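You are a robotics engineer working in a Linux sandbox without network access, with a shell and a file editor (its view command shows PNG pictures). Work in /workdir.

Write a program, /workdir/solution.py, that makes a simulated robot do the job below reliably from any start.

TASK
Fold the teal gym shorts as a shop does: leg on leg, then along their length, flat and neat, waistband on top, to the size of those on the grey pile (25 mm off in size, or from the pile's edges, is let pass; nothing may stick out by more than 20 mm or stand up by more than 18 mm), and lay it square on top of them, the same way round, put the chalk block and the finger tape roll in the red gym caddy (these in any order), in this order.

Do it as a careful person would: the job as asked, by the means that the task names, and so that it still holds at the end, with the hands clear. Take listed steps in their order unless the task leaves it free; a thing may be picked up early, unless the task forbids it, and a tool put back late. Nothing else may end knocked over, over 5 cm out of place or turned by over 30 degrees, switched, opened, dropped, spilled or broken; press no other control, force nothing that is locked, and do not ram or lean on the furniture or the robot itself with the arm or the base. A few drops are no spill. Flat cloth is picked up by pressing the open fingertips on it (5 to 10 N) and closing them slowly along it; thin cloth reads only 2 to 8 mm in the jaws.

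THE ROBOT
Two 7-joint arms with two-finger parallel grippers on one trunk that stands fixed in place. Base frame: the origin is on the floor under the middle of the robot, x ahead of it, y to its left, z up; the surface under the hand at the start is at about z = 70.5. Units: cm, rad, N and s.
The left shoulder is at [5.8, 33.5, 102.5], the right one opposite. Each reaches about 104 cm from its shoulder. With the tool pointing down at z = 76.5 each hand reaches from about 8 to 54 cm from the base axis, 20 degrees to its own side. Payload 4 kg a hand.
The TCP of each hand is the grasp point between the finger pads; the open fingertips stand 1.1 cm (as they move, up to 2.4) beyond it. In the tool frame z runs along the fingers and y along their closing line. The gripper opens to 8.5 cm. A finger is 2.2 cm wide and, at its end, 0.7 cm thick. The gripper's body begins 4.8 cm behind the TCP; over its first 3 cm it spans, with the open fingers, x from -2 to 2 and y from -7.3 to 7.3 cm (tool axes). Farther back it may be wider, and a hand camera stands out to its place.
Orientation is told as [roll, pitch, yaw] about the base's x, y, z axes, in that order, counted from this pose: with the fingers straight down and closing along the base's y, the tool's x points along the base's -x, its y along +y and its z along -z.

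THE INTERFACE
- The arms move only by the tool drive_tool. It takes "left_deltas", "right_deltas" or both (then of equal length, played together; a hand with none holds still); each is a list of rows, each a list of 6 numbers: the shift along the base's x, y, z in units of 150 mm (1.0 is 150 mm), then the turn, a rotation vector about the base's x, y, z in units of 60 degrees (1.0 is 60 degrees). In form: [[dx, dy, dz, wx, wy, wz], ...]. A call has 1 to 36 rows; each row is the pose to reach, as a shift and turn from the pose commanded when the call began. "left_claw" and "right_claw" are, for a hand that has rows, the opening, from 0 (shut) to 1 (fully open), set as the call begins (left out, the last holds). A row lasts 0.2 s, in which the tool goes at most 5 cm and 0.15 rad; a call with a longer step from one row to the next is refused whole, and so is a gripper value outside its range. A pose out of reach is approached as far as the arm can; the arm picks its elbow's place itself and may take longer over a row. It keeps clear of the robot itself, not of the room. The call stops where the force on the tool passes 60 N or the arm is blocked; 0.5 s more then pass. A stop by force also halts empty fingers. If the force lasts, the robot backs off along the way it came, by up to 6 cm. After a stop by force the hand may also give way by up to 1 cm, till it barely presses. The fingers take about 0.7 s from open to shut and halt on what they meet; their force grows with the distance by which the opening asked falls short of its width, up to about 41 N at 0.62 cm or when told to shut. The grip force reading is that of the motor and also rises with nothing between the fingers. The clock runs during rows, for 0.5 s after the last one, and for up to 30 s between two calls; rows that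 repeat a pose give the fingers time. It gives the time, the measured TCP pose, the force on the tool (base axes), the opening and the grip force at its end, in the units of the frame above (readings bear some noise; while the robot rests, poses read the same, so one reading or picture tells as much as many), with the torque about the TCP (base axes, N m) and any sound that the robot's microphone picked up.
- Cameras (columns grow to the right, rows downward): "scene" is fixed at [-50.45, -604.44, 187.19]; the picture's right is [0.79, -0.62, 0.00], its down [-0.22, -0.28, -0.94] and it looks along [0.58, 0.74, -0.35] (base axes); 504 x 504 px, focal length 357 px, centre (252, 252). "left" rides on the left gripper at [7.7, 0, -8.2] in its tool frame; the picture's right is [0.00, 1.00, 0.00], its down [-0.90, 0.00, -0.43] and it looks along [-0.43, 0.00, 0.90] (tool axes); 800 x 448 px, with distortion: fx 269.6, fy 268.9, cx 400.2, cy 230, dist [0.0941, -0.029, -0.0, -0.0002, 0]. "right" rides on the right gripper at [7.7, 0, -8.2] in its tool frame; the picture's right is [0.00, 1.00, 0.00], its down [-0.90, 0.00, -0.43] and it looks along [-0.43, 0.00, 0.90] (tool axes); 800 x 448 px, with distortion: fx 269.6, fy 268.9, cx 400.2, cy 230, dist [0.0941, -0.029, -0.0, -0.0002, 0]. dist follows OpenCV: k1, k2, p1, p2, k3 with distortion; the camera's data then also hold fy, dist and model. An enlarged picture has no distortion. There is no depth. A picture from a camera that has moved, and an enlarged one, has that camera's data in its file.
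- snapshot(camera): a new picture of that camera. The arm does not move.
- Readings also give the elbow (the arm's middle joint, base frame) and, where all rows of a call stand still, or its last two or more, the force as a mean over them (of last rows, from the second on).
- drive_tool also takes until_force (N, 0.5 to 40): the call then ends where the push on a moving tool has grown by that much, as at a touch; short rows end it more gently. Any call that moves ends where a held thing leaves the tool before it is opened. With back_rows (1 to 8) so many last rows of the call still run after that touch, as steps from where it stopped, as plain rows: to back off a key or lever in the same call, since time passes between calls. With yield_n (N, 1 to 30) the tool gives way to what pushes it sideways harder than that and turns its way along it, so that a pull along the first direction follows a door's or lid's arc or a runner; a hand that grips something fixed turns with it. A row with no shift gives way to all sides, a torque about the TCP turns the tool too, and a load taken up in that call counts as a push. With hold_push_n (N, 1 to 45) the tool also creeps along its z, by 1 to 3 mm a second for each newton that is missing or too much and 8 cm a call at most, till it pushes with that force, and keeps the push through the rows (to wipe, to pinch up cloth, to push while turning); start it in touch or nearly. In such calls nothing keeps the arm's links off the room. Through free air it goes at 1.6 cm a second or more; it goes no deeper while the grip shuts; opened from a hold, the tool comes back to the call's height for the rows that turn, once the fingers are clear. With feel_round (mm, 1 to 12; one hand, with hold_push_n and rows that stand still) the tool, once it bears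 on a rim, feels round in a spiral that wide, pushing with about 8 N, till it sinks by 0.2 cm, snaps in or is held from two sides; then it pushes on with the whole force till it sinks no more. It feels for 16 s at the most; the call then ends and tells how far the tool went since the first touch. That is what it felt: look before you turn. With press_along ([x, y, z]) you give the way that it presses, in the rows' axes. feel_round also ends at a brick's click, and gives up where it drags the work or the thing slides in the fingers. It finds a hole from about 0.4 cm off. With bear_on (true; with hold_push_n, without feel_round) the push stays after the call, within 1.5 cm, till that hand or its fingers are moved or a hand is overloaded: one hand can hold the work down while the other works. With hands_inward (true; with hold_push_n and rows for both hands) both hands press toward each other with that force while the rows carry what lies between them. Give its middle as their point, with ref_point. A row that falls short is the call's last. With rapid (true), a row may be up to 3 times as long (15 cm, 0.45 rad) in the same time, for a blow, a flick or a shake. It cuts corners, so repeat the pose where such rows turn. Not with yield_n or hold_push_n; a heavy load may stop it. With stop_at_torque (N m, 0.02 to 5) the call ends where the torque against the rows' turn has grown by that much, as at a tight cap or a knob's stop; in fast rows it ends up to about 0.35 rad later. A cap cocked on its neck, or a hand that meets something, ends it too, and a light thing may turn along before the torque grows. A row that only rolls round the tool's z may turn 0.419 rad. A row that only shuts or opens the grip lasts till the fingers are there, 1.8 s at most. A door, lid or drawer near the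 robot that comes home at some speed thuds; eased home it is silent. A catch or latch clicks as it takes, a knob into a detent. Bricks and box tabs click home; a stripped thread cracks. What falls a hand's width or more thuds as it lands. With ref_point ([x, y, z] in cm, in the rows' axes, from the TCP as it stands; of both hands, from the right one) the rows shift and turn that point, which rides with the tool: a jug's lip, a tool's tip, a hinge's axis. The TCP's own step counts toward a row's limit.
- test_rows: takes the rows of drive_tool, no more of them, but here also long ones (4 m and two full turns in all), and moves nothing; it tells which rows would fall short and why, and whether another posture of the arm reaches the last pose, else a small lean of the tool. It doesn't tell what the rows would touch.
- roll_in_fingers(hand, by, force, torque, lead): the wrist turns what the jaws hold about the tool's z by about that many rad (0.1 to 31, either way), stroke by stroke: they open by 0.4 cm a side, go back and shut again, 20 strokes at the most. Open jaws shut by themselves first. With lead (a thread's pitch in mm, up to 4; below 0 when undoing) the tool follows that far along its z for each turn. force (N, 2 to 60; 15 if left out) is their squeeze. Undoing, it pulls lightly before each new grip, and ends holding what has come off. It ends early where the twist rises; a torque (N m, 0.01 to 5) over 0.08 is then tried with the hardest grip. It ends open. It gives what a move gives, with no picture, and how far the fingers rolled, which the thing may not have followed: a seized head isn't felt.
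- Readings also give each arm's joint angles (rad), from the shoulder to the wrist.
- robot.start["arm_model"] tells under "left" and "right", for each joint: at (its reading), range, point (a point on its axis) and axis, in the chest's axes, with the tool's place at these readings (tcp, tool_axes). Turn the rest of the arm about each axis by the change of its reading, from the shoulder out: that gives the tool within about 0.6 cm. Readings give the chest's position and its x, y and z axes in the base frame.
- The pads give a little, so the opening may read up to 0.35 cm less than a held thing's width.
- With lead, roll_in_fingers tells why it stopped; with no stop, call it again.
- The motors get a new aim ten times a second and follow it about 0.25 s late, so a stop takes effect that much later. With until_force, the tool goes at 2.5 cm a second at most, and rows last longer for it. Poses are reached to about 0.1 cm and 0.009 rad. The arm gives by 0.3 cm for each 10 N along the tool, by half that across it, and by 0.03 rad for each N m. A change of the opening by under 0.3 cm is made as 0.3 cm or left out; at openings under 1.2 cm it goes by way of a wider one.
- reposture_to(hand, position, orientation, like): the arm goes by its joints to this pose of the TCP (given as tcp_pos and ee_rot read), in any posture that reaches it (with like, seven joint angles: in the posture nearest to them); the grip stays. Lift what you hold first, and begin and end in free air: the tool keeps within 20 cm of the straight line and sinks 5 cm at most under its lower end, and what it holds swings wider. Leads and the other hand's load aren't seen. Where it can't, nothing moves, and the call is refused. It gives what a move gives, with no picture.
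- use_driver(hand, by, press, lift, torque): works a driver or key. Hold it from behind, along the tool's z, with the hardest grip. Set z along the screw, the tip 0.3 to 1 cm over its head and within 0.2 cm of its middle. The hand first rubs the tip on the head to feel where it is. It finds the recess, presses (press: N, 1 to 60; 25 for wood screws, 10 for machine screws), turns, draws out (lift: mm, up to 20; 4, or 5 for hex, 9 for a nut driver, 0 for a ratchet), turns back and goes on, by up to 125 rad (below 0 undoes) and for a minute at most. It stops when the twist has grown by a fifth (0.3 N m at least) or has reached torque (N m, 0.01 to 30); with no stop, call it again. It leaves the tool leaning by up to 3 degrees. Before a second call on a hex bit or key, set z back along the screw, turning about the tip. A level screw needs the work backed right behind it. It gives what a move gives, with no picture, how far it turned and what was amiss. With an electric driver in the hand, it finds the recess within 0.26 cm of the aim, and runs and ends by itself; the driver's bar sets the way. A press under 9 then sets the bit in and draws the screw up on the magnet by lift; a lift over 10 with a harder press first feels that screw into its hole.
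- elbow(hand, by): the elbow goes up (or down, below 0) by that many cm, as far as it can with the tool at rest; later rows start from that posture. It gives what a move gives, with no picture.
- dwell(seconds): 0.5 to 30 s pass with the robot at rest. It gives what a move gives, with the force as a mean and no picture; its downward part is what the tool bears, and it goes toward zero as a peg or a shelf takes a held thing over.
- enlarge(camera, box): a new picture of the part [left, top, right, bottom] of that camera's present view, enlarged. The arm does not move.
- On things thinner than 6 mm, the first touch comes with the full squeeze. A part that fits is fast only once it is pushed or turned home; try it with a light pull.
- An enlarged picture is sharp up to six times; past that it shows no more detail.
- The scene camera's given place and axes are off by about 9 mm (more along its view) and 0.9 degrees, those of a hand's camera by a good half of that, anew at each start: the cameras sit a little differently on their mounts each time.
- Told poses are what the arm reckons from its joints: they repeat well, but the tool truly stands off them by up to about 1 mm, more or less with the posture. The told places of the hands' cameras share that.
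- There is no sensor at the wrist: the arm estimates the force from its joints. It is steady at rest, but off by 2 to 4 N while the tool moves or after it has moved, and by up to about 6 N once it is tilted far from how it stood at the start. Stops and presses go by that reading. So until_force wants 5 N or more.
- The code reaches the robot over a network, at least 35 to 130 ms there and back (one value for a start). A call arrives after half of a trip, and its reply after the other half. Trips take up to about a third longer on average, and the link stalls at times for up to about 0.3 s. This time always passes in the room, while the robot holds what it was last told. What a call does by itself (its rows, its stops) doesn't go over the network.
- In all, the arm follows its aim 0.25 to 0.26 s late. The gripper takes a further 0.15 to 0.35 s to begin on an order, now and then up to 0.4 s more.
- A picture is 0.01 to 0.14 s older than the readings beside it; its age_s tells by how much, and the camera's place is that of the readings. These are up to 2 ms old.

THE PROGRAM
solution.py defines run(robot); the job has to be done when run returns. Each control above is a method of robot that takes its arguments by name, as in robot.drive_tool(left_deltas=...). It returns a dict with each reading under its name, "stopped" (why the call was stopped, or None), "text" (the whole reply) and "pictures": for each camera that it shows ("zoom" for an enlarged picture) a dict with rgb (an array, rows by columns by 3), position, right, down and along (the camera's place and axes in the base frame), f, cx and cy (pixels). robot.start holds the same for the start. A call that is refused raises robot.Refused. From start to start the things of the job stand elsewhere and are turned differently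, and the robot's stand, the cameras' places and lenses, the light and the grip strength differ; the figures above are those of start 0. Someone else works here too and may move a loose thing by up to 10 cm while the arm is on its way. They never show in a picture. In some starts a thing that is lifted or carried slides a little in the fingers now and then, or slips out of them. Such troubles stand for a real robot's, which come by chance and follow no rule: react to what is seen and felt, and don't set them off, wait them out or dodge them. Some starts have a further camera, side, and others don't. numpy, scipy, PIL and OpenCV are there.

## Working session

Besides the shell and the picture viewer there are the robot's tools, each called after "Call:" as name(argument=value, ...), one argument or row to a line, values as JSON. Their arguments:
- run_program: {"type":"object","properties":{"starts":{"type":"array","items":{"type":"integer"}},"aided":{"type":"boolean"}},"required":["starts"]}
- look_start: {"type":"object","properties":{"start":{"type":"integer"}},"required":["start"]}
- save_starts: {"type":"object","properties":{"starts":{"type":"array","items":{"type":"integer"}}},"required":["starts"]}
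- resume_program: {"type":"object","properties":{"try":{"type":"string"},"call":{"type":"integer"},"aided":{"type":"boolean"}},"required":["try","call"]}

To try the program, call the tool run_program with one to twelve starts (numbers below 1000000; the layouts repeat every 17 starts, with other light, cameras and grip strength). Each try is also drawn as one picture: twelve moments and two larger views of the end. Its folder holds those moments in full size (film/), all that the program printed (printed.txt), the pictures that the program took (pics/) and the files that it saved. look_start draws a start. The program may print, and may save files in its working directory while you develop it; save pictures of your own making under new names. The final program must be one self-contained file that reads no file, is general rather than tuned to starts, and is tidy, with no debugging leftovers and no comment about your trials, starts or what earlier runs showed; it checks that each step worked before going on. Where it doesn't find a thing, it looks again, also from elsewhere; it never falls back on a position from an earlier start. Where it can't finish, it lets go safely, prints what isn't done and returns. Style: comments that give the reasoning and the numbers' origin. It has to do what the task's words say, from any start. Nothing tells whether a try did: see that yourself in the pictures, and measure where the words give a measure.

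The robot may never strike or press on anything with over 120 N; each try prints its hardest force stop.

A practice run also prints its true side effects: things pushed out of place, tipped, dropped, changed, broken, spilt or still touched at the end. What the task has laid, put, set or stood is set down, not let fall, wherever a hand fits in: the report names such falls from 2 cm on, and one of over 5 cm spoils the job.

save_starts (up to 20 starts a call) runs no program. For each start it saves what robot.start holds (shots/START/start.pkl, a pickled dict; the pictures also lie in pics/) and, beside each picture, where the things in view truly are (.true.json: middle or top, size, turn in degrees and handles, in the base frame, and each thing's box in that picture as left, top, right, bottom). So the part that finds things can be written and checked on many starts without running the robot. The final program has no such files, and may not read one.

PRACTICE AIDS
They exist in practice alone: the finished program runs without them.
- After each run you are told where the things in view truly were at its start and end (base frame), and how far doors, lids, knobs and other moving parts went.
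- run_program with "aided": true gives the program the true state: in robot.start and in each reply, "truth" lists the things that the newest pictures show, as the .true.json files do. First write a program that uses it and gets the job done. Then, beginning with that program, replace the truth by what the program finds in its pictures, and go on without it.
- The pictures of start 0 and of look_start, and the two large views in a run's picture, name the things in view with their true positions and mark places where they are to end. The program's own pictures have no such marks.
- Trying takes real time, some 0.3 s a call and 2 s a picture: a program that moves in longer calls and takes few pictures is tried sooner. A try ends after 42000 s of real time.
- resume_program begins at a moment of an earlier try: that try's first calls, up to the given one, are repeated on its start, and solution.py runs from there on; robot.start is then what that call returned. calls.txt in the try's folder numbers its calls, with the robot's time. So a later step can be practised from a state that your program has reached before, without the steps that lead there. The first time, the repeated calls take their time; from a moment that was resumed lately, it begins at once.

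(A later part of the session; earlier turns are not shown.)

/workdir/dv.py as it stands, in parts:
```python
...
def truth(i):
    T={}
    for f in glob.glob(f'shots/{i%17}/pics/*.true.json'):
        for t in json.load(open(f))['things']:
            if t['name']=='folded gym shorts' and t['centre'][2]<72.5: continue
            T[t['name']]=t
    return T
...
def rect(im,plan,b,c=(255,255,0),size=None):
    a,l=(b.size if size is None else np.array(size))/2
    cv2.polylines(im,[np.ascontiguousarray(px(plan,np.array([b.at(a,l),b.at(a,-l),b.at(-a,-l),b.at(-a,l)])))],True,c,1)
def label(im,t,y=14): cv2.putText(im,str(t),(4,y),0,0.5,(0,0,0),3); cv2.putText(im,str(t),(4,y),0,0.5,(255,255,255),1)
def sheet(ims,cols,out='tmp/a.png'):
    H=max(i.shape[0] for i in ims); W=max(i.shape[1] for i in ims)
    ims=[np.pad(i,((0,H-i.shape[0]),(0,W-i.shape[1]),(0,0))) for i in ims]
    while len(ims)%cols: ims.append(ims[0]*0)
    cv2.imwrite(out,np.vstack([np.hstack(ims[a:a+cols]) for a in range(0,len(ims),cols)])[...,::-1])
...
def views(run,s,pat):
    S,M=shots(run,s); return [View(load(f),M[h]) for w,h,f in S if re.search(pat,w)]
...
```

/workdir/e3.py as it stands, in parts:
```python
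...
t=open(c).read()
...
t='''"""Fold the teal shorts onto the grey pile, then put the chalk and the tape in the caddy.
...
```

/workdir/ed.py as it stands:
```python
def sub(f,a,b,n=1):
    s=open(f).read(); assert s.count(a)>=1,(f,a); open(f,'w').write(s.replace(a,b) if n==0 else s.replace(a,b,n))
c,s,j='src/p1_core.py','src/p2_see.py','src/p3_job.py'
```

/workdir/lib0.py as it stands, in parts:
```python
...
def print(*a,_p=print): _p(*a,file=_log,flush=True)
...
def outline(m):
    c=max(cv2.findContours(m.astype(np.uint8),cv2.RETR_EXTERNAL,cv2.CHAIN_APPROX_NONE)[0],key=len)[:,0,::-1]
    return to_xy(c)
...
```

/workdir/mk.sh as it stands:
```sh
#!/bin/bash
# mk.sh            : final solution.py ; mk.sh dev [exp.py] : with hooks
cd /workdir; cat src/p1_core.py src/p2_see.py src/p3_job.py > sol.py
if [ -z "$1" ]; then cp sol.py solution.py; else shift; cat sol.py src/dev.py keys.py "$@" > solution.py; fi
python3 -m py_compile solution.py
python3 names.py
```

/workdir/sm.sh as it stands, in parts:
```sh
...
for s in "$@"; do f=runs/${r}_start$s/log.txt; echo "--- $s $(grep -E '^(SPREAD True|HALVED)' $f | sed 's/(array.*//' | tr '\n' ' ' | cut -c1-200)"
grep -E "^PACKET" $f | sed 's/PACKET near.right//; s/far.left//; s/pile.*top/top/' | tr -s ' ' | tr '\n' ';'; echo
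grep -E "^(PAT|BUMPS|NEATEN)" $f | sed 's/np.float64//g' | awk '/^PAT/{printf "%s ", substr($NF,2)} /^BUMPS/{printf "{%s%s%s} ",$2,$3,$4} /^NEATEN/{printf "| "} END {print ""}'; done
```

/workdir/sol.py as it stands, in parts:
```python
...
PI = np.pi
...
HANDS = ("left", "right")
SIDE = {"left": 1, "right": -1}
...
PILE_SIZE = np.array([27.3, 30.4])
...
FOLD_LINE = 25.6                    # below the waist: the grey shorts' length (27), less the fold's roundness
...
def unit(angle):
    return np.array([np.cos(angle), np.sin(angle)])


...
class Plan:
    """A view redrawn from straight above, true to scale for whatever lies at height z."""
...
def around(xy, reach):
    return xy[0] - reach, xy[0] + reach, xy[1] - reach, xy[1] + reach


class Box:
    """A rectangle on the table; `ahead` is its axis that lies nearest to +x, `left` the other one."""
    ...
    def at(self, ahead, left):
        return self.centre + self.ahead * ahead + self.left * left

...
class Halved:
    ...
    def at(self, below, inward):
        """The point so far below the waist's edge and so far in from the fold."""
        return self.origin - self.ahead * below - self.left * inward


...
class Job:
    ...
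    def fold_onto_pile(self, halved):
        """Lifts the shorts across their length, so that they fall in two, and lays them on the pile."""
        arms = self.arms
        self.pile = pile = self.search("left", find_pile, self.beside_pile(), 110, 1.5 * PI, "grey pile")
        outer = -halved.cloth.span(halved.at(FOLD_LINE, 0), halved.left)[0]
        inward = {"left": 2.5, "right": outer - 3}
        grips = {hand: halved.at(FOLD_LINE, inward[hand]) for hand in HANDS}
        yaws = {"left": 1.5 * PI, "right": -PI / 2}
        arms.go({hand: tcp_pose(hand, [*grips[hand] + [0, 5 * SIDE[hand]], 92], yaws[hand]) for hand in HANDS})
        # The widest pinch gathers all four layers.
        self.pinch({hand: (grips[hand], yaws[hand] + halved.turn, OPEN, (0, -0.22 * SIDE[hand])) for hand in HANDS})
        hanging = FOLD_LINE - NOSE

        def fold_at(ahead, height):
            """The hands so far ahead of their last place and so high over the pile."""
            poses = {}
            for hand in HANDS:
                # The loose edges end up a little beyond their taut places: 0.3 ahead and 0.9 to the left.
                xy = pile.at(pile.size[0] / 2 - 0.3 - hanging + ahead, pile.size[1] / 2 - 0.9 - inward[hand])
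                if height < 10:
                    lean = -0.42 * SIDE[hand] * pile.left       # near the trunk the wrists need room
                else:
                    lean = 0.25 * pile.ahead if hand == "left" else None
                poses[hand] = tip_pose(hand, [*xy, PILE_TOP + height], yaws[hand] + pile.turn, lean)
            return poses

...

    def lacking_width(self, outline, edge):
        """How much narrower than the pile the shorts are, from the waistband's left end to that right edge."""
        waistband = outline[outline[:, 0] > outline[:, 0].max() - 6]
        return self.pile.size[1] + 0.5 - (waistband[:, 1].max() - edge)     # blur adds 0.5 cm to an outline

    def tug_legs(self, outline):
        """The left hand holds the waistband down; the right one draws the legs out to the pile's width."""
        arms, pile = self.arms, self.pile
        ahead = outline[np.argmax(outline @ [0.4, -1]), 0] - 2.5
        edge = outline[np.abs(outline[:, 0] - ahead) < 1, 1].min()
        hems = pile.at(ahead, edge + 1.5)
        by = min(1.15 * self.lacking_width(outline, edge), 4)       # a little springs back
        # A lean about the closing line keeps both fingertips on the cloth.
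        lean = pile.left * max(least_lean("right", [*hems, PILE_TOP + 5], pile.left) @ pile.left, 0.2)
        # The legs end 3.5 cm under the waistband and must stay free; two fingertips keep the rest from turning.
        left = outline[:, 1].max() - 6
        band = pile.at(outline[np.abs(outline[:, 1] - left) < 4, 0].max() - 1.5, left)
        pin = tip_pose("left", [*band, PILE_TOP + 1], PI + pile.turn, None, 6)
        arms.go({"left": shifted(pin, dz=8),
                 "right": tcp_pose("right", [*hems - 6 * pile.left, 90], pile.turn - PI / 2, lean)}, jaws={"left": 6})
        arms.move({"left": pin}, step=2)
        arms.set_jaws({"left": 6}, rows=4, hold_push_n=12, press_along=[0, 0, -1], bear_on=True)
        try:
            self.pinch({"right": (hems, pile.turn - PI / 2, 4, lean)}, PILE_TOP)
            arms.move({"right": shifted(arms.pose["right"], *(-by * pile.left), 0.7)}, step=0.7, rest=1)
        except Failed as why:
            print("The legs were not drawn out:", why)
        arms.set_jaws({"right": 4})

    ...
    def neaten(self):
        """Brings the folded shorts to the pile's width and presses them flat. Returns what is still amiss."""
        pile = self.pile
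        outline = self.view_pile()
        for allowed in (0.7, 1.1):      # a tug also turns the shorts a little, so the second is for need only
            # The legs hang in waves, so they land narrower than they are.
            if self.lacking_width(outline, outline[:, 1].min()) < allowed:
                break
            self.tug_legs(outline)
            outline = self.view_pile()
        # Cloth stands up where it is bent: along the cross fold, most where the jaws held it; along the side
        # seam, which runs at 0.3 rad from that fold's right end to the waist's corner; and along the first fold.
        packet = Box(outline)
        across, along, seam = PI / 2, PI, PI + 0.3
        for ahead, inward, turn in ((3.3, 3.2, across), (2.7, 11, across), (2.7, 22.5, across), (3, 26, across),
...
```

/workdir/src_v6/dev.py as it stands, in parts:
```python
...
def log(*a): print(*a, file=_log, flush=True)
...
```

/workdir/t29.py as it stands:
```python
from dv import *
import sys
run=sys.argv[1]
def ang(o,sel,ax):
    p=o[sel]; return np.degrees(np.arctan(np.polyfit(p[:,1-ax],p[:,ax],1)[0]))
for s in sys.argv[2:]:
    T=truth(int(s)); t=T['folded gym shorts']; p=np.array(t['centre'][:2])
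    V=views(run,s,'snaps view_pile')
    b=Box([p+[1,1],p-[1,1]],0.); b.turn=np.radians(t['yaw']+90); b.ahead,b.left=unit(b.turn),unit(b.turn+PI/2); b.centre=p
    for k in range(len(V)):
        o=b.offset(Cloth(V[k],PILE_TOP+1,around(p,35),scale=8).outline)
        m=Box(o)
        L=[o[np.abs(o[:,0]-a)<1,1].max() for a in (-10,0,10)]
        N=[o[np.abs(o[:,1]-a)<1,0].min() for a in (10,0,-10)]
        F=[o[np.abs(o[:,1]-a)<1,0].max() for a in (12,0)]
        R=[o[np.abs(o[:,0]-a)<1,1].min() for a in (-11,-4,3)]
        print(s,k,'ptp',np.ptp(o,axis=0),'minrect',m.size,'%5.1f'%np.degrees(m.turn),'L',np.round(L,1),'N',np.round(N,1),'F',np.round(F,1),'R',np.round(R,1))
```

```bash
cd /workdir; S="104 107 110 112 114 115 117 118 119 123 126 130"; for s in $S; do echo "$s $(grep -c '^PAT' runs/029_start$s/log.txt) pats; $(grep -E '^PACKET' runs/029_start$s/log.txt | sed 's/.*size//; s/pile.*top/top/' | tr -s ' ' | tr '\n' ';') $(grep '^BUMPS' runs/029_start$s/log.txt | sed 's/np.float64//g' | awk '{printf "{%s%s%s} ",$2,$3,$4}')"; done; python3 t29.py 029 $S | awk '{a[$1]=$0} END{for(k in a) print a[k]}' | sort; grep -B6 -A8 "held thing left" runs/029_start117/log.txt | grep -B6 -A8 -E "(put|pick):.*held thing" | cut -c1-210; grep -E "find_tape|closing|pick|put|release" runs/029_start107/log.txt | tail -32 | cut -c1-170
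```

```text
104 14 pats;  [27.39 28.32] top 78.5; [28.42 30.29] top 78.0; [28.29 30.29] top 77.0; {[((0.6),[-5.0,9.0]),} 
107 20 pats;  [27.84 28.66] top 79.1; [27.94 30.99] top 79.1; [28.44 31.19] top 77.2; {[((1.0),[-11.0,-6.0]),} {[((1.2),[-11.0,-6.0]),} {[((1.0),[-11.0,-6.0]),} {[((1.0),[-11.0,-6.0]),} 
110 20 pats;  [26.78 28.4 ] top 78.6; [27.42 30.61] top 78.5; [27.73 31. ] top 76.9; {[((1.0),[-11.0,10.0]),} {[((1.6),[-12.0,10.0]),} {[((1.2),[-10.0,-11.0]),} {[((1.0),[-10.0,-10.0]),} 
112 15 pats;  [28. 29.88] top 78.6; [28.12 30.38] top 76.8; {[((1.0),[-1.0,14.0]),} {[((0.8),[2.0,14.0]),} 
114 21 pats;  [27.38 29.38] top 77.8; [27.38 30.75] top 77.9; [27.38 30.62] top 76.7; {[((1.4),[-1.0,7.0]),} {[((1.4),[4.0,13.0]),} {[((1.0),[4.0,13.0]),} {[((1.0),[-7.0,-8.0]),} 
115 16 pats;  [27.62 29.71] top 78.6; [27.82 31.37] top 78.6; [27.67 31.44] top 77.2; {[((1.6),[3.0,13.0]),} {[((1.0),[4.0,14.0]),} {[((0.8),[-11.0,-5.0]),} 
117 14 pats;  [27.35 29.21] top 78.4; [27.3 30.74] top 78.4; [27.64 30.95] top 77.3; {[((0.8),[-10.0,9.0]),} 
118 18 pats;  [27.12 28.62] top 77.7; [27.38 31. ] top 77.5; [27.38 31. ] top 76.8; {[((1.0),[4.0,12.0]),} {[((1.2),[4.0,13.0]),} {[((0.8),[-9.0,-11.0]),} 
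119 16 pats;  [27.12 28.75] top 78.2; [27.38 29.62] top 78.2; [27.75 29.62] top 77.5; {[((1.2),[-9.0,11.0]),} {[((1.0),[-8.0,10.0]),} {[((0.8),[-9.0,10.0]),} 
123 16 pats;  [26.9 29.43] top 79.1; [27.4 30.17] top 78.6; [27.37 30.18] top 77.1; {[((1.2),[-11.0,-6.0]),} {[((0.8),[-11.0,-7.0]),} 
126 14 pats;  [27.38 30. ] top 79.3; [28. 31.62] top 79.3; [28.75 31.62] top 77.5; {[((0.8),[-9.0,10.0]),} 
130 14 pats;  [27.92 28.58] top 78.6; [28.28 30.94] top 78.2; [28.34 31.04] top 76.7; {[((0.6),[-4.0,-10.0]),} 
104 2 ptp [28.   30.12] minrect [27.17 29.81]   3.7 L [14.3 15.4 15.6] N [-13.6 -12.9 -12.2] F [13.2 14.1] R [-13.6 -14.4 -14.1]
107 2 ptp [28.14 30.8 ] minrect [27.78 30.62]   2.5 L [14.5 14.9 15.2] N [-14.  -13.9 -13.2] F [13.3 13.9] R [-13.8 -15.3 -14.9]
110 2 ptp [27.24 30.48] minrect [26.69 30.17]   2.7 L [14.3 15.  15.4] N [-13.4 -13.  -12.5] F [12.8 13.5] R [-13.6 -14.7 -15. ]
112 1 ptp [28.   29.98] minrect [27.84 29.78]   2.1 L [16.  16.6 16.9] N [-14.6 -14.6 -14.3] F [12.  13.1] R [-12.3 -13.  -13. ]
114 2 ptp [27.29 30.73] minrect [27.15 30.67]   1.6 L [15.4 15.6 15.8] N [-13.8 -13.8 -13.5] F [12.7 13.4] R [-13.3 -14.3 -14.8]
115 2 ptp [27.53 31.28] minrect [27.39 31.1 ]   1.0 L [15.7 16.  16.2] N [-13.9 -13.8 -13.2] F [13.2 13.3] R [-12.5 -14.6 -14.9]
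117 2 ptp [27.21 31.05] minrect [27.2  31.06]   0.1 L [15.5 15.6 15.3] N [-13.2 -13.3 -13.2] F [13.7 13.6] R [-13.8 -14.6 -15.3]
118 2 ptp [26.94 30.78] minrect [26.87 30.52]   2.2 L [15.1 15.5 16. ] N [-13.9 -13.8 -13.3] F [12.3 12.9] R [-13.1 -14.4 -14.7]
119 2 ptp [27.31 29.43] minrect [27.17 29.5 ]   0.6 L [14.2 14.4 14.3] N [-13.6 -13.  -12.6] F [13.6 13.2] R [-13.6 -14.4 -15. ]
123 2 ptp [27.1  30.15] minrect [27.08 30.13]  -0.2 L [15.5 15.5 15.3] N [-13.8 -13.6 -13. ] F [13.2 13. ] R [-12.5 -14.3 -14.2]
126 2 ptp [28.24 31.61] minrect [27.81 31.56]   1.6 L [15.  15.5 15.3] N [-14.  -13.2 -12.5] F [13.7 13.5] R [-13.5 -15.2 -15.8]
130 2 ptp [27.97 30.66] minrect [27.6  30.25]   2.4 L [14.5 14.8 15.3] N [-13.8 -13.7 -13.1] F [13.3 13.5] R [-14.2 -15.  -15.3]
  >> closing_line (1, np.float64(0.0), np.float64(4.899997711181641))
154 drive pick:1087<stow:1157 t=254 L[63.5 34.5 79.8] w7.52 g0 F[ 0 -1 0] q[-0.2 0.9 -0.3 1.3 0.3 1. 1.4]
155 snaps-l pick:1089<stow:1157
  >> find_chalk Box([63.54 34.68] [4.8 4.8] 0.0)
156 drive pick:1092<stow:1157 t=257 L[63.5 34.6 73.4] w7.52 g0 F[ 1 -1 2] q[-0.2 1. -0.3 1.4 0.3 0.8 1.4]
157 drive pick:1093<stow:1157 t=259 L[63.5 34.6 73.4] w5.09 g38 F[ 0 -2 1] q[-0.2 1. -0.3 1.4 0.3 0.8 1.4]
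158 drive pick:1096<stow:1157 t=260 L[63.6 34.6 79.9] w3.92 g0 F[-1 0 0] q[-0.2 0.9 -0.3 1.3 0.3 1. 1.4] STOP stopped in row 3 (left hand): the held thing left the tool; the comman
159 drive release_thing:1129<stow:1163 t=261 L[63.5 34.6 84. ] w0.00 g31 F[ 2 -1 0] q[-0.2 0.9 -0.4 1.3 0.3 1.1 1.4]
160 drive stow:1143<dev_main:1335 t=263 L[ 57.6 28.9 104. ] w8.51 g0 F[1 0 2] q[-0.2 0.5 -0.4 1.2 0.2 1.5 1.3] R[ 49.5 -2.8 106. ] w8.48 g0 F[ 0 -1 0] q[ 0.3 0.6 -0.7 1.1 0.4 1.6 2.2]
161 snaps-r see_caddy:1057<stow:1145
  >> find_caddy Box([61.55 21.19] [12.29 18.64] 2.7)
162 snaps-l search:650<stow:1145
  >> find_chalk Box([63.61 34.59] [5.   4.96] 2.0)
163 snaps-l stow:1148<dev_main:1335
  >> find_tape Box([64.39 46.23] [4.74 5.98] -18.4)
213 drive pick:1096<stow:1157 t=341 L[69.7 45.4 79.9] w4.99 g43 F[-1 -2 0] q[-0.4 1.1 -0.6 0.9 0.6 1.2 1.8]
214 snaps-r see_caddy:1057<put:1104
215 drive put:1111<stow:1158 t=343 L[67.5 27.6 79.9] w4.99 g43 F[0 1 0] q[-0.1 1. -0.5 1.1 0.5 1.1 1.2]
216 snaps-r see_caddy:1057<put:1104
217 drive put:1113<stow:1158 t=347 L[67.3 27.4 73.8] w4.99 g44 F[-1 -1 2] q[-0.1 1.1 -0.5 1.2 0.5 1. 1.2] STOP stopped in row 14 (left hand): the force on the tool change
218 drive put:1117<stow:1158 t=348 L[67.3 27.4 73.7] w5.96 g0 F[ 0 -1 1] q[-0.1 1.1 -0.5 1.2 0.5 1. 1.2]
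219 drive put:1118<stow:1158 t=350 L[67.2 27.3 82.8] w5.96 g0 F[1 0 0] q[-0.1 1. -0.5 1.1 0.5 1.2 1.2]
  >> find_tape Box([68.27 53.05] [4.8 5.5] 0.0)
  >> find_tape Box([68.32 53.55] [4.7 4.8] 0.0)
  >> closing_line (1, np.float64(-0.031240477483283513), np.float64(4.732070245682522))
229 drive pick:1087<stow:1157 t=360 L[68.3 53.7 79.9] w7.32 g0 F[0 0 0] q[-0.5 1.1 -0.5 0.9 0.5 1.2 1.7]
230 snaps-l pick:1089<stow:1157
  >> find_tape Box([68.37 53.25] [4.7 5.2] 0.0)
231 drive pick:1092<stow:1157 t=364 L[68.3 53.5 73.3] w7.32 g0 F[0 0 0] q[-0.5 1.2 -0.5 0.9 0.5 1.1 1.6]
232 drive pick:1093<stow:1157 t=365 L[68.3 53.5 73.4] w0.00 g27 F[0 0 1] q[-0.5 1.2 -0.5 0.9 0.5 1.1 1.7]
233 drive release_thing:1129<stow:1163 t=367 L[68.3 53.4 84. ] w0.00 g27 F[0 0 0] q[-0.5 1.1 -0.6 0.9 0.5 1.3 1.7]
  >> find_tape Box([63.21 46.92] [4.7 5.2] 0.0)
  >> find_tape Box([63.16 47.32] [4.8 4.8] 0.0)
  >> closing_line (1, np.float64(1.2732976640573985), np.float64(4.874610740030974))
240 drive pick:1087<stow:1157 t=376 L[63.2 47.3 79.9] w7.51 g0 F[0 1 0] q[-0.4 0.9 -0.2 1.3 0.2 1. 0.4]
241 snaps-l pick:1089<stow:1157
  >> find_tape Box([63.26 47.07] [5.3 4.7] 0.0)
242 drive pick:1092<stow:1157 t=379 L[63.2 47.3 73.4] w7.51 g0 F[0 0 0] q[-0.4 1. -0.2 1.3 0.3 0.9 0.4]
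243 drive pick:1093<stow:1157 t=381 L[63.2 47.3 73.3] w4.99 g43 F[-1 -1 -1] q[-0.4 1. -0.2 1.3 0.3 0.9 0.4]
244 drive pick:1096<stow:1157 t=383 L[63.1 47.4 79.9] w4.99 g43 F[ 0 0 -1] q[-0.4 0.9 -0.3 1.3 0.2 1. 0.4]
245 snaps-r see_caddy:1057<put:1104
246 drive put:1111<stow:1158 t=385 L[67.7 35. 79.8] w4.99 g43 F[ 0 0 -1] q[-0.3 1. -0.5 1.1 0.5 1.1 1.3]
247 snaps-r see_caddy:1057<put:1104
248 drive put:1113<stow:1158 t=389 L[67.8 34.9 73.7] w4.99 g43 F[0 0 0] q[-0.3 1.1 -0.5 1.1 0.5 1. 1.3] STOP stopped in row 14 (left hand): the force on the tool changed 
249 drive put:1117<stow:1158 t=390 L[67.7 34.9 73.7] w5.96 g0 F[0 0 0] q[-0.3 1.1 -0.5 1.2 0.5 1. 1.3]
250 drive put:1118<stow:1158 t=392 L[67.6 34.9 82.9] w5.96 g0 F[0 1 1] q[-0.3 1. -0.5 1.1 0.5 1.2 1.4]
  >> find_tape Box([67.52 34.81] [4.9 5. ] 0.0)
```

```bash
cd /workdir && cat > t31.py <<'E'
from dv import *
import sys
run=sys.argv[1]; ims=[]
for s in sys.argv[2:]:
    T=truth(int(s)); t=T['folded gym shorts']; p=np.array(t['centre'][:2])
    V=views(run,s,'snaps view_pile')
    b=Box([p+[1,1],p-[1,1]],0.); b.turn=np.radians(t['yaw']+90); b.ahead,b.left=unit(b.turn),unit(b.turn+PI/2); b.centre=p
    P=Plan(V[-1],75.1,around(p,19),9); im=P.rgb.copy(); rect(im,P,b,size=(27.8,31.7)); label(im,'%s'%s); ims.append(im)
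sheet(ims,4)
E
python3 t31.py 029 104 107 110 112 114 115 117 118 119 123 126 130
```

```text
(no output)
```

View /workdir/tmp/a.png

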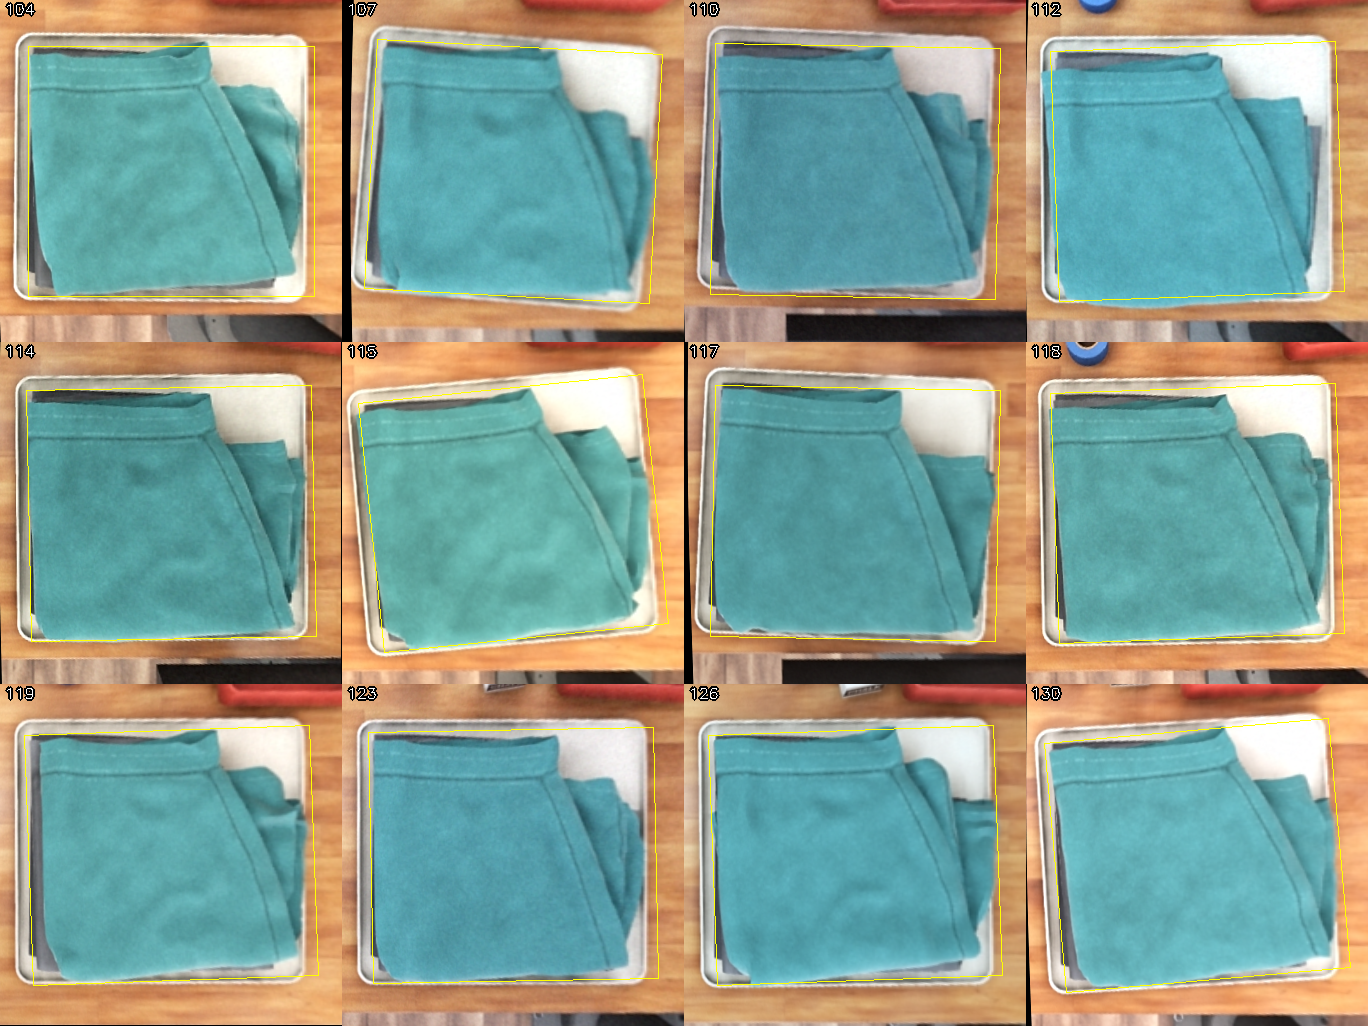

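```bash
cd /workdir && cat t28.py; python3 - <<'E'
from dv import *
for run,S in (('029',"104 107 110 112 114 115 117 118 119 123 126 130"),('026','106 109 174 111 102 113 116 103 105 108')):
  for s in S.split():
    L=open(f'runs/{run}_start{s}/log.txt').read()
    t=truth(int(s))['folded gym shorts']
    out=[]
    for b in re.findall(r'find_pile Box\(\[\s*([\d.]+)\s+([\d.]+)\s*\] \[([\d.]+)\s+([\d.]+)\s*\] ([-\d.]+)',L):
        b=np.array(b,float); out.append('%s %s %5.1f'%(b[:2]-t['centre'][:2],b[2:4],b[4]-t['yaw']-90))
    print(s,' | '.join(out))
E
grep -E "^PACKET" runs/029_start112/log.txt runs/029_start119/log.txt
```

```text
from dv import *
import sys
from multiprocessing import Pool
def series(view):
    plan = Plan(view, PILE_TOP - 0.5)
    red, green, blue = channels(plan.rgb, 1.2)
    blueness = (blue + 5) / (red + 5) * (green < 1.25 * red)
    boxes = []
    for limit in np.arange(0.8, 1.35, 0.01):
        for area, outline in plan.outlines(ndimage.binary_opening(blueness > limit, iterations=3)):
            box = Box(outline)
            if 450 < area < 900 and 23 < box.size.min() and box.size.max() < 32.5 and area > 0.75 * box.size.prod():
                boxes.append((limit,box,area)); break
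    return boxes
def edges(b,t):
    c=np.array(t['centre'][:2]); a=np.radians(t['yaw']+90); d=b.centre-c; o=np.array([d@unit(a),d@unit(a+PI/2)])
    return np.r_[o[0]-b.size[0]/2,o[0]+b.size[0]/2,o[1]-b.size[1]/2,o[1]+b.size[1]/2,np.degrees(b.turn-a)]
def one(a):
    run,s=a; t=truth(s)['folded gym shorts']; S,M=shots(run,s); out=[]
    L=[(w,h,f) for w,h,f in S if re.search('search:\d+<(survey|fold_onto)',w)]
    L=[L[0]]+[x for x in L if 'fold_onto' in x[0]][-1:]
    for w,h,f in L:
        v=View(load(f),M[h]); b=find_pile(v); out.append('%d %s %s'%(s,w[-14:-4][-4:],None if b is None else np.round(edges(b,t),1)))
        if s in SHOW: out+=['    %.2f %s %.0f'%(l,np.round(edges(b,t),1),ar) for l,b,ar in series(v)]
    return out
SHOW=[int(x) for x in sys.argv[1:]]
if __name__=='__main__':
    A=[(d.split('/')[1][:3],int(d.split('start')[1])) for d in sorted(glob.glob('runs/02[05]_*'))]
    for r in Pool(4).map(one,A): print(' | '.join(r) if len(r)<3 else '\n'.join(r))
104 [0.3 0.3] [27.8 30.6]   0.0 | [0.09 0.78] [27.51 30.32]  -0.6
107 [0.16 0.04] [27.92 30.78]  -0.8 | [-0.13  0.56] [27.21 30.08]  -2.0
110 [0.56 0.31] [27.81 30.5 ]  -0.9 | [0.27 0.7 ] [27.22 29.96]  -2.0
112 [0.  0.6] [28.2 31.4]  -2.0 | [0.  0.7] [27. 30.]  -2.0
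114 [0.1 0.1] [27.6 30.2]  -1.0 | [0.  0.7] [27.4 30.2]  -1.0
115 [-0.06  0.34] [27.53 30.55]  -1.1 | [-0.09  0.69] [27.55 30.44]  -1.1
117 [0.47 0.24] [27.99 30.32]  -0.8 | [0.16 0.74] [27.55 30.28]  -1.9
118 [-0.2  0.5] [27.8 31.2]  -2.0 | [-0.2  0.9] [27. 30.]  -2.0
119 [-0.1  0.5] [27.  30.4]  -2.0 | [0.1 0.8] [27.  29.8]  -2.0
123 [0.  0.4] [27.2 30.2]  -1.0 | [-0.09  0.86] [27.23 29.9 ]  -1.5
126 [-0.1  0.3] [27.2 30.8]  -2.0 | [-0.1  0.6] [27.6 30.6]  -2.0
130 [-0.13  0.39] [27.51 30.4 ]  -1.4 | [-0.24  0.68] [27.3  30.08]  -1.9
106 [0.  0.2] [27.2 30.6]  -1.0 | [0.  0.6] [27.2 30.2]  -1.0
109 [-0.1  0.1] [27.6 30.8]  -2.0 | [-0.1  0.6] [26.8 29.8]  -2.0
174 [0.1 0.4] [27.4 30.6]  -1.0 | [0.2 0.8] [27.2 30.2]  -1.0
111 [0.14 0.31] [27.88 30.37]  -0.5 | [0.   0.72] [27.68 30.42]  -1.2
102 [0.  0.6] [27.2 30.6]  -2.0 | [-0.01  0.77] [27.37 30.49]  -2.5
113 [-0.14  0.6 ] [27.37 30.73]  -2.0 | [-0.14  0.77] [27.55 30.71]  -1.8
116 [0.25 0.33] [27.38 30.34]  -0.6 | [0.22 0.77] [27.33 30.16]  -0.9
103 [0.28 0.23] [28.03 30.55]  -0.5 | [0.2 0.8] [27.2 30. ]  -1.0
105 [ 0.2  -0.11] [27.97 30.64]  -1.4 | [-0.07  0.58] [27.55 30.35]  -2.0
108 [0.45 0.06] [28.58 31.  ]  -0.2 | [-0.01  0.53] [27.83 30.54]  -1.5
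runs/029_start112/log.txt:PACKET near/right [-14.75 -13.75] far/left [13.25 16.12] size [28.   29.88] pile [27. 30.] top 78.6
runs/029_start112/log.txt:PACKET near/right [-15.   -13.75] far/left [13.12 16.62] size [28.12 30.38] pile [27. 30.] top 76.8
runs/029_start119/log.txt:PACKET near/right [-14.   -13.25] far/left [13.12 15.5 ] size [27.12 28.75] pile [27.  29.8] top 78.2
runs/029_start119/log.txt:PACKET near/right [-13.5  -15.75] far/left [13.88 13.87] size [27.38 29.62] pile [27.  29.8] top 78.2
runs/029_start119/log.txt:PACKET near/right [-14.   -15.75] far/left [13.75 13.87] size [27.75 29.62] pile [27.  29.8] top 77.5
```

```bash
cd /workdir && grep -E "^== view_pile" runs/029_start119/log.txt; grep -E "tug_legs" runs/029_start119/log.txt | cut -c1-200; python3 t29.py 029 119 104 112 126 110 107; python3 t27.py 029 119 104 126 112
```

```text
== view_pile [[56.2,21.0,74.3],[59.8,23.0,75.0],[61.4,27.1,74.9],[60.1,29.4,77.3]] [62.4,45.4,75.0] 0.28 78.2 [[62.4,45.4,75.0],[36.9,45.5,76.6],[36.7,20.6,77.1],[59.6,22.4,73.8]]
== view_pile [[55.9,18.1,74.3],[58.2,19.4,74.4],[62.5,27.2,74.7],[61.5,29.3,76.9]] [62.4,45.6,74.5] 0.29 78.2 [[62.1,46.1,75.1],[37.0,43.8,76.4],[38.5,18.2,76.4],[55.8,16.7,74.4]]
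== view_pile [[55.9,18.1,74.3],[59.0,19.7,73.7],[62.7,27.1,74.6],[61.7,29.2,76.3]] [62.3,45.7,74.4] 0.3 77.5 [[62.0,46.2,75.1],[36.5,43.7,76.6],[38.7,17.5,75.6],[59.0,19.7,73.7]]
67 drive tug_legs:998<neaten:1026 t=139 L[61.3 41.8 85. ] w6.03 g0 F[ 0 1 -1] q[-0.2 0.8 -0.1 1.4 0.1 1. 0.1] R[53.3 15.4 90. ] w8.48 g0 F[0 0 0] q[ 0.7 0.9 0. 0.9 -0.2 1.2 0.9]
68 drive tug_legs:1000<neaten:1026 t=140 L[61.4 41.9 77.1] w6.03 g0 F[1 1 0] q[-0.2 0.9 -0.1 1.4 0.1 0.8 0.1]
69 drive tug_legs:1001<neaten:1026 t=141 L[61.4 41.7 76.4] w6.16 g4 F[-2 -1 11] q[-0.2 0.9 -0.1 1.4 0.1 0.8 0.1]
70 drive pinch:724<tug_legs:1003 t=143 R[53.3 20.8 84.4] w4.03 g0 F[0 0 0] q[ 0.8 1.1 0. 0.8 -0.2 1.2 0.9]
71 drive pinch:725<tug_legs:1003 t=146 R[53.5 20.9 77.5] w4.03 g0 F[0 0 3] q[ 0.8 1.1 0. 0.8 -0.2 1. 0.9]
72 drive pinch:727<tug_legs:1003 t=148 R[53.4 20.9 76.8] w4.03 g0 F[0 0 5] q[ 0.8 1.1 0. 0.8 -0.2 1. 0.9]
73 drive pinch:728<tug_legs:1003 t=151 R[53.6 21.1 77.2] w0.44 g36 F[1 2 9] q[ 0.8 1.1 0. 0.8 -0.2 1. 0.9]
74 drive tug_legs:1004<neaten:1026 t=153 R[53.3 17.2 77.3] w0.39 g36 F[0 5 2] q[ 0.7 1.1 0. 1. -0.2 0.9 0.9]
75 drive tug_legs:1007<neaten:1026 t=155 R[53.2 17.3 77.3] w4.00 g0 F[0 1 0] q[ 0.7 1.1 -0. 1. -0.2 0.9 0.9]
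119 0 ptp [27.57 28.26] minrect [27.34 28.47]  -0.7 L [15.8 15.8 14.3] N [-13.7 -13.5 -13.6] F [13.7 12.2] R [-11.8 -11.9 -11.9]
119 1 ptp [26.94 29.49] minrect [26.82 29.53]   0.5 L [13.7 14.4 14.3] N [-13.1 -12.7 -12.2] F [13.7 13.1] R [-14.4 -14.4 -15.1]
119 2 ptp [27.31 29.43] minrect [27.17 29.5 ]   0.6 L [14.2 14.4 14.3] N [-13.6 -13.  -12.6] F [13.6 13.2] R [-13.6 -14.4 -15. ]
104 0 ptp [27.38 28.25] minrect [27.38 28.25]   0.0 L [16.  16.3 15.3] N [-13.8 -13.5 -13.2] F [13.5 13.1] R [-11.7 -12.  -10.5]
104 1 ptp [28.25 30.12] minrect [27.12 29.81]   4.1 L [14.4 15.4 15.6] N [-13.4 -12.6 -12.1] F [13.4 14.1] R [-14.4 -14.5 -14.1]
104 2 ptp [28.   30.12] minrect [27.17 29.81]   3.7 L [14.3 15.4 15.6] N [-13.6 -12.9 -12.2] F [13.2 14.1] R [-13.6 -14.4 -14.1]
112 0 ptp [27.85 29.57] minrect [27.94 29.25]   1.4 L [15.9 16.  16.5] N [-14.3 -14.4 -14.5] F [12.1 13.2] R [-12.2 -13.  -12.9]
112 1 ptp [28.   29.98] minrect [27.84 29.78]   2.1 L [16.  16.6 16.9] N [-14.6 -14.6 -14.3] F [12.  13.1] R [-12.3 -13.  -13. ]
126 0 ptp [27.75 30.12] minrect [27.38 30.  ]  -2.0 L [16.8 16.1 14.9] N [-13.8 -13.9 -13.5] F [13.7 12.8] R [-12.1 -13.3 -13.3]
126 1 ptp [27.66 31.59] minrect [27.24 31.56]   2.1 L [15.4 15.4 15.1] N [-13.3 -13.  -12.3] F [13.7 13.4] R [-14.1 -15.2 -15.7]
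126 2 ptp [28.24 31.61] minrect [27.81 31.56]   1.6 L [15.  15.5 15.3] N [-14.  -13.2 -12.5] F [13.7 13.5] R [-13.5 -15.2 -15.8]
110 0 ptp [26.78 28.52] minrect [26.64 28.4 ]  -1.4 L [15.7 15.5 14.9] N [-13.4 -13.4 -13.6] F [12.8 13. ] R [-11.8 -12.8 -12.5]
110 1 ptp [27.01 30.21] minrect [26.65 29.8 ]   2.3 L [14.2 14.9 15.3] N [-13.1 -12.8 -12.5] F [12.8 13.5] R [-14.2 -14.6 -14.8]
110 2 ptp [27.24 30.48] minrect [26.69 30.17]   2.7 L [14.3 15.  15.4] N [-13.4 -13.  -12.5] F [12.8 13.5] R [-13.6 -14.7 -15. ]
107 0 ptp [27.7  28.89] minrect [27.62 28.81]  -0.6 L [15.8 15.3 15.1] N [-14.  -13.9 -13.8] F [13.5 13.3] R [-12.2 -13.  -12.2]
107 1 ptp [27.66 30.69] minrect [27.4  30.54]   2.0 L [14.5 14.7 15.2] N [-13.6 -13.4 -12.9] F [13.4 13.8] R [-14.4 -15.1 -14.7]
107 2 ptp [28.14 30.8 ] minrect [27.78 30.62]   2.5 L [14.5 14.9 15.2] N [-14.  -13.9 -13.2] F [13.3 13.9] R [-13.8 -15.3 -14.9]
```

```bash
cd /workdir && rm -rf src_v7 && cp -r src src_v7 && python3 - <<'E'
from ed import *
a=open(j).read()
i=a.index('    def lacking_width'); k=a.index('    def tug_legs')
a=a[:i]+'''    def right_edge_goal(self, outline):
        """Where the legs should end: a pile's width from the waistband's left end, and at the pile's edge."""
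        waistband = outline[outline[:, 0] > outline[:, 0].max() - 6]
        wide_enough = waistband[:, 1].max() - PILE_SIZE[1] - 0.5        # blur adds 0.5 cm to an outline
        return np.clip(wide_enough, -self.pile.size[1] / 2 - 1.2, -self.pile.size[1] / 2)

'''+a[k:]
open(j,'w').write(a)
sub(j,"        by = min(1.15 * self.lacking_width(outline, edge), 4)       # a little springs back","        by = min(1.15 * (edge - self.right_edge_goal(outline)), 4)      # a little springs back")
sub(j,"            if self.lacking_width(outline, outline[:, 1].min()) < allowed:","            if outline[:, 1].min() - self.right_edge_goal(outline) < allowed:")
sub(j,'''        grips = {hand: halved.at(FOLD_LINE, inward[hand]) for hand in HANDS}
''','''        # Hanging, the flared legs swing inward by about 2 cm; a fold that slants by 1 cm turns them back out.
        slant = {hand: 0.5 * SIDE[hand] for hand in HANDS}
        grips = {hand: halved.at(FOLD_LINE - slant[hand], inward[hand]) for hand in HANDS}
''')
sub(j,'''                xy = pile.at(pile.size[0] / 2 - 0.3 - hanging + ahead, pile.size[1] / 2 - 0.9 - inward[hand])''',
'''                xy = pile.at(pile.size[0] / 2 - 0.3 - hanging + slant[hand] + ahead,
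                             pile.size[1] / 2 - 0.9 - inward[hand])''')
E
./mk.sh dev x8.py; awk 'length>120' sol.py; python3 -c "
for n in (120,121,122,124,125,127,128,129,133,134,136,140): print(n,n%17,end='; ')"
```

```text
120 1; 121 2; 122 3; 124 5; 125 6; 127 8; 128 9; 129 10; 133 14; 134 15; 136 0; 140 4; 
```

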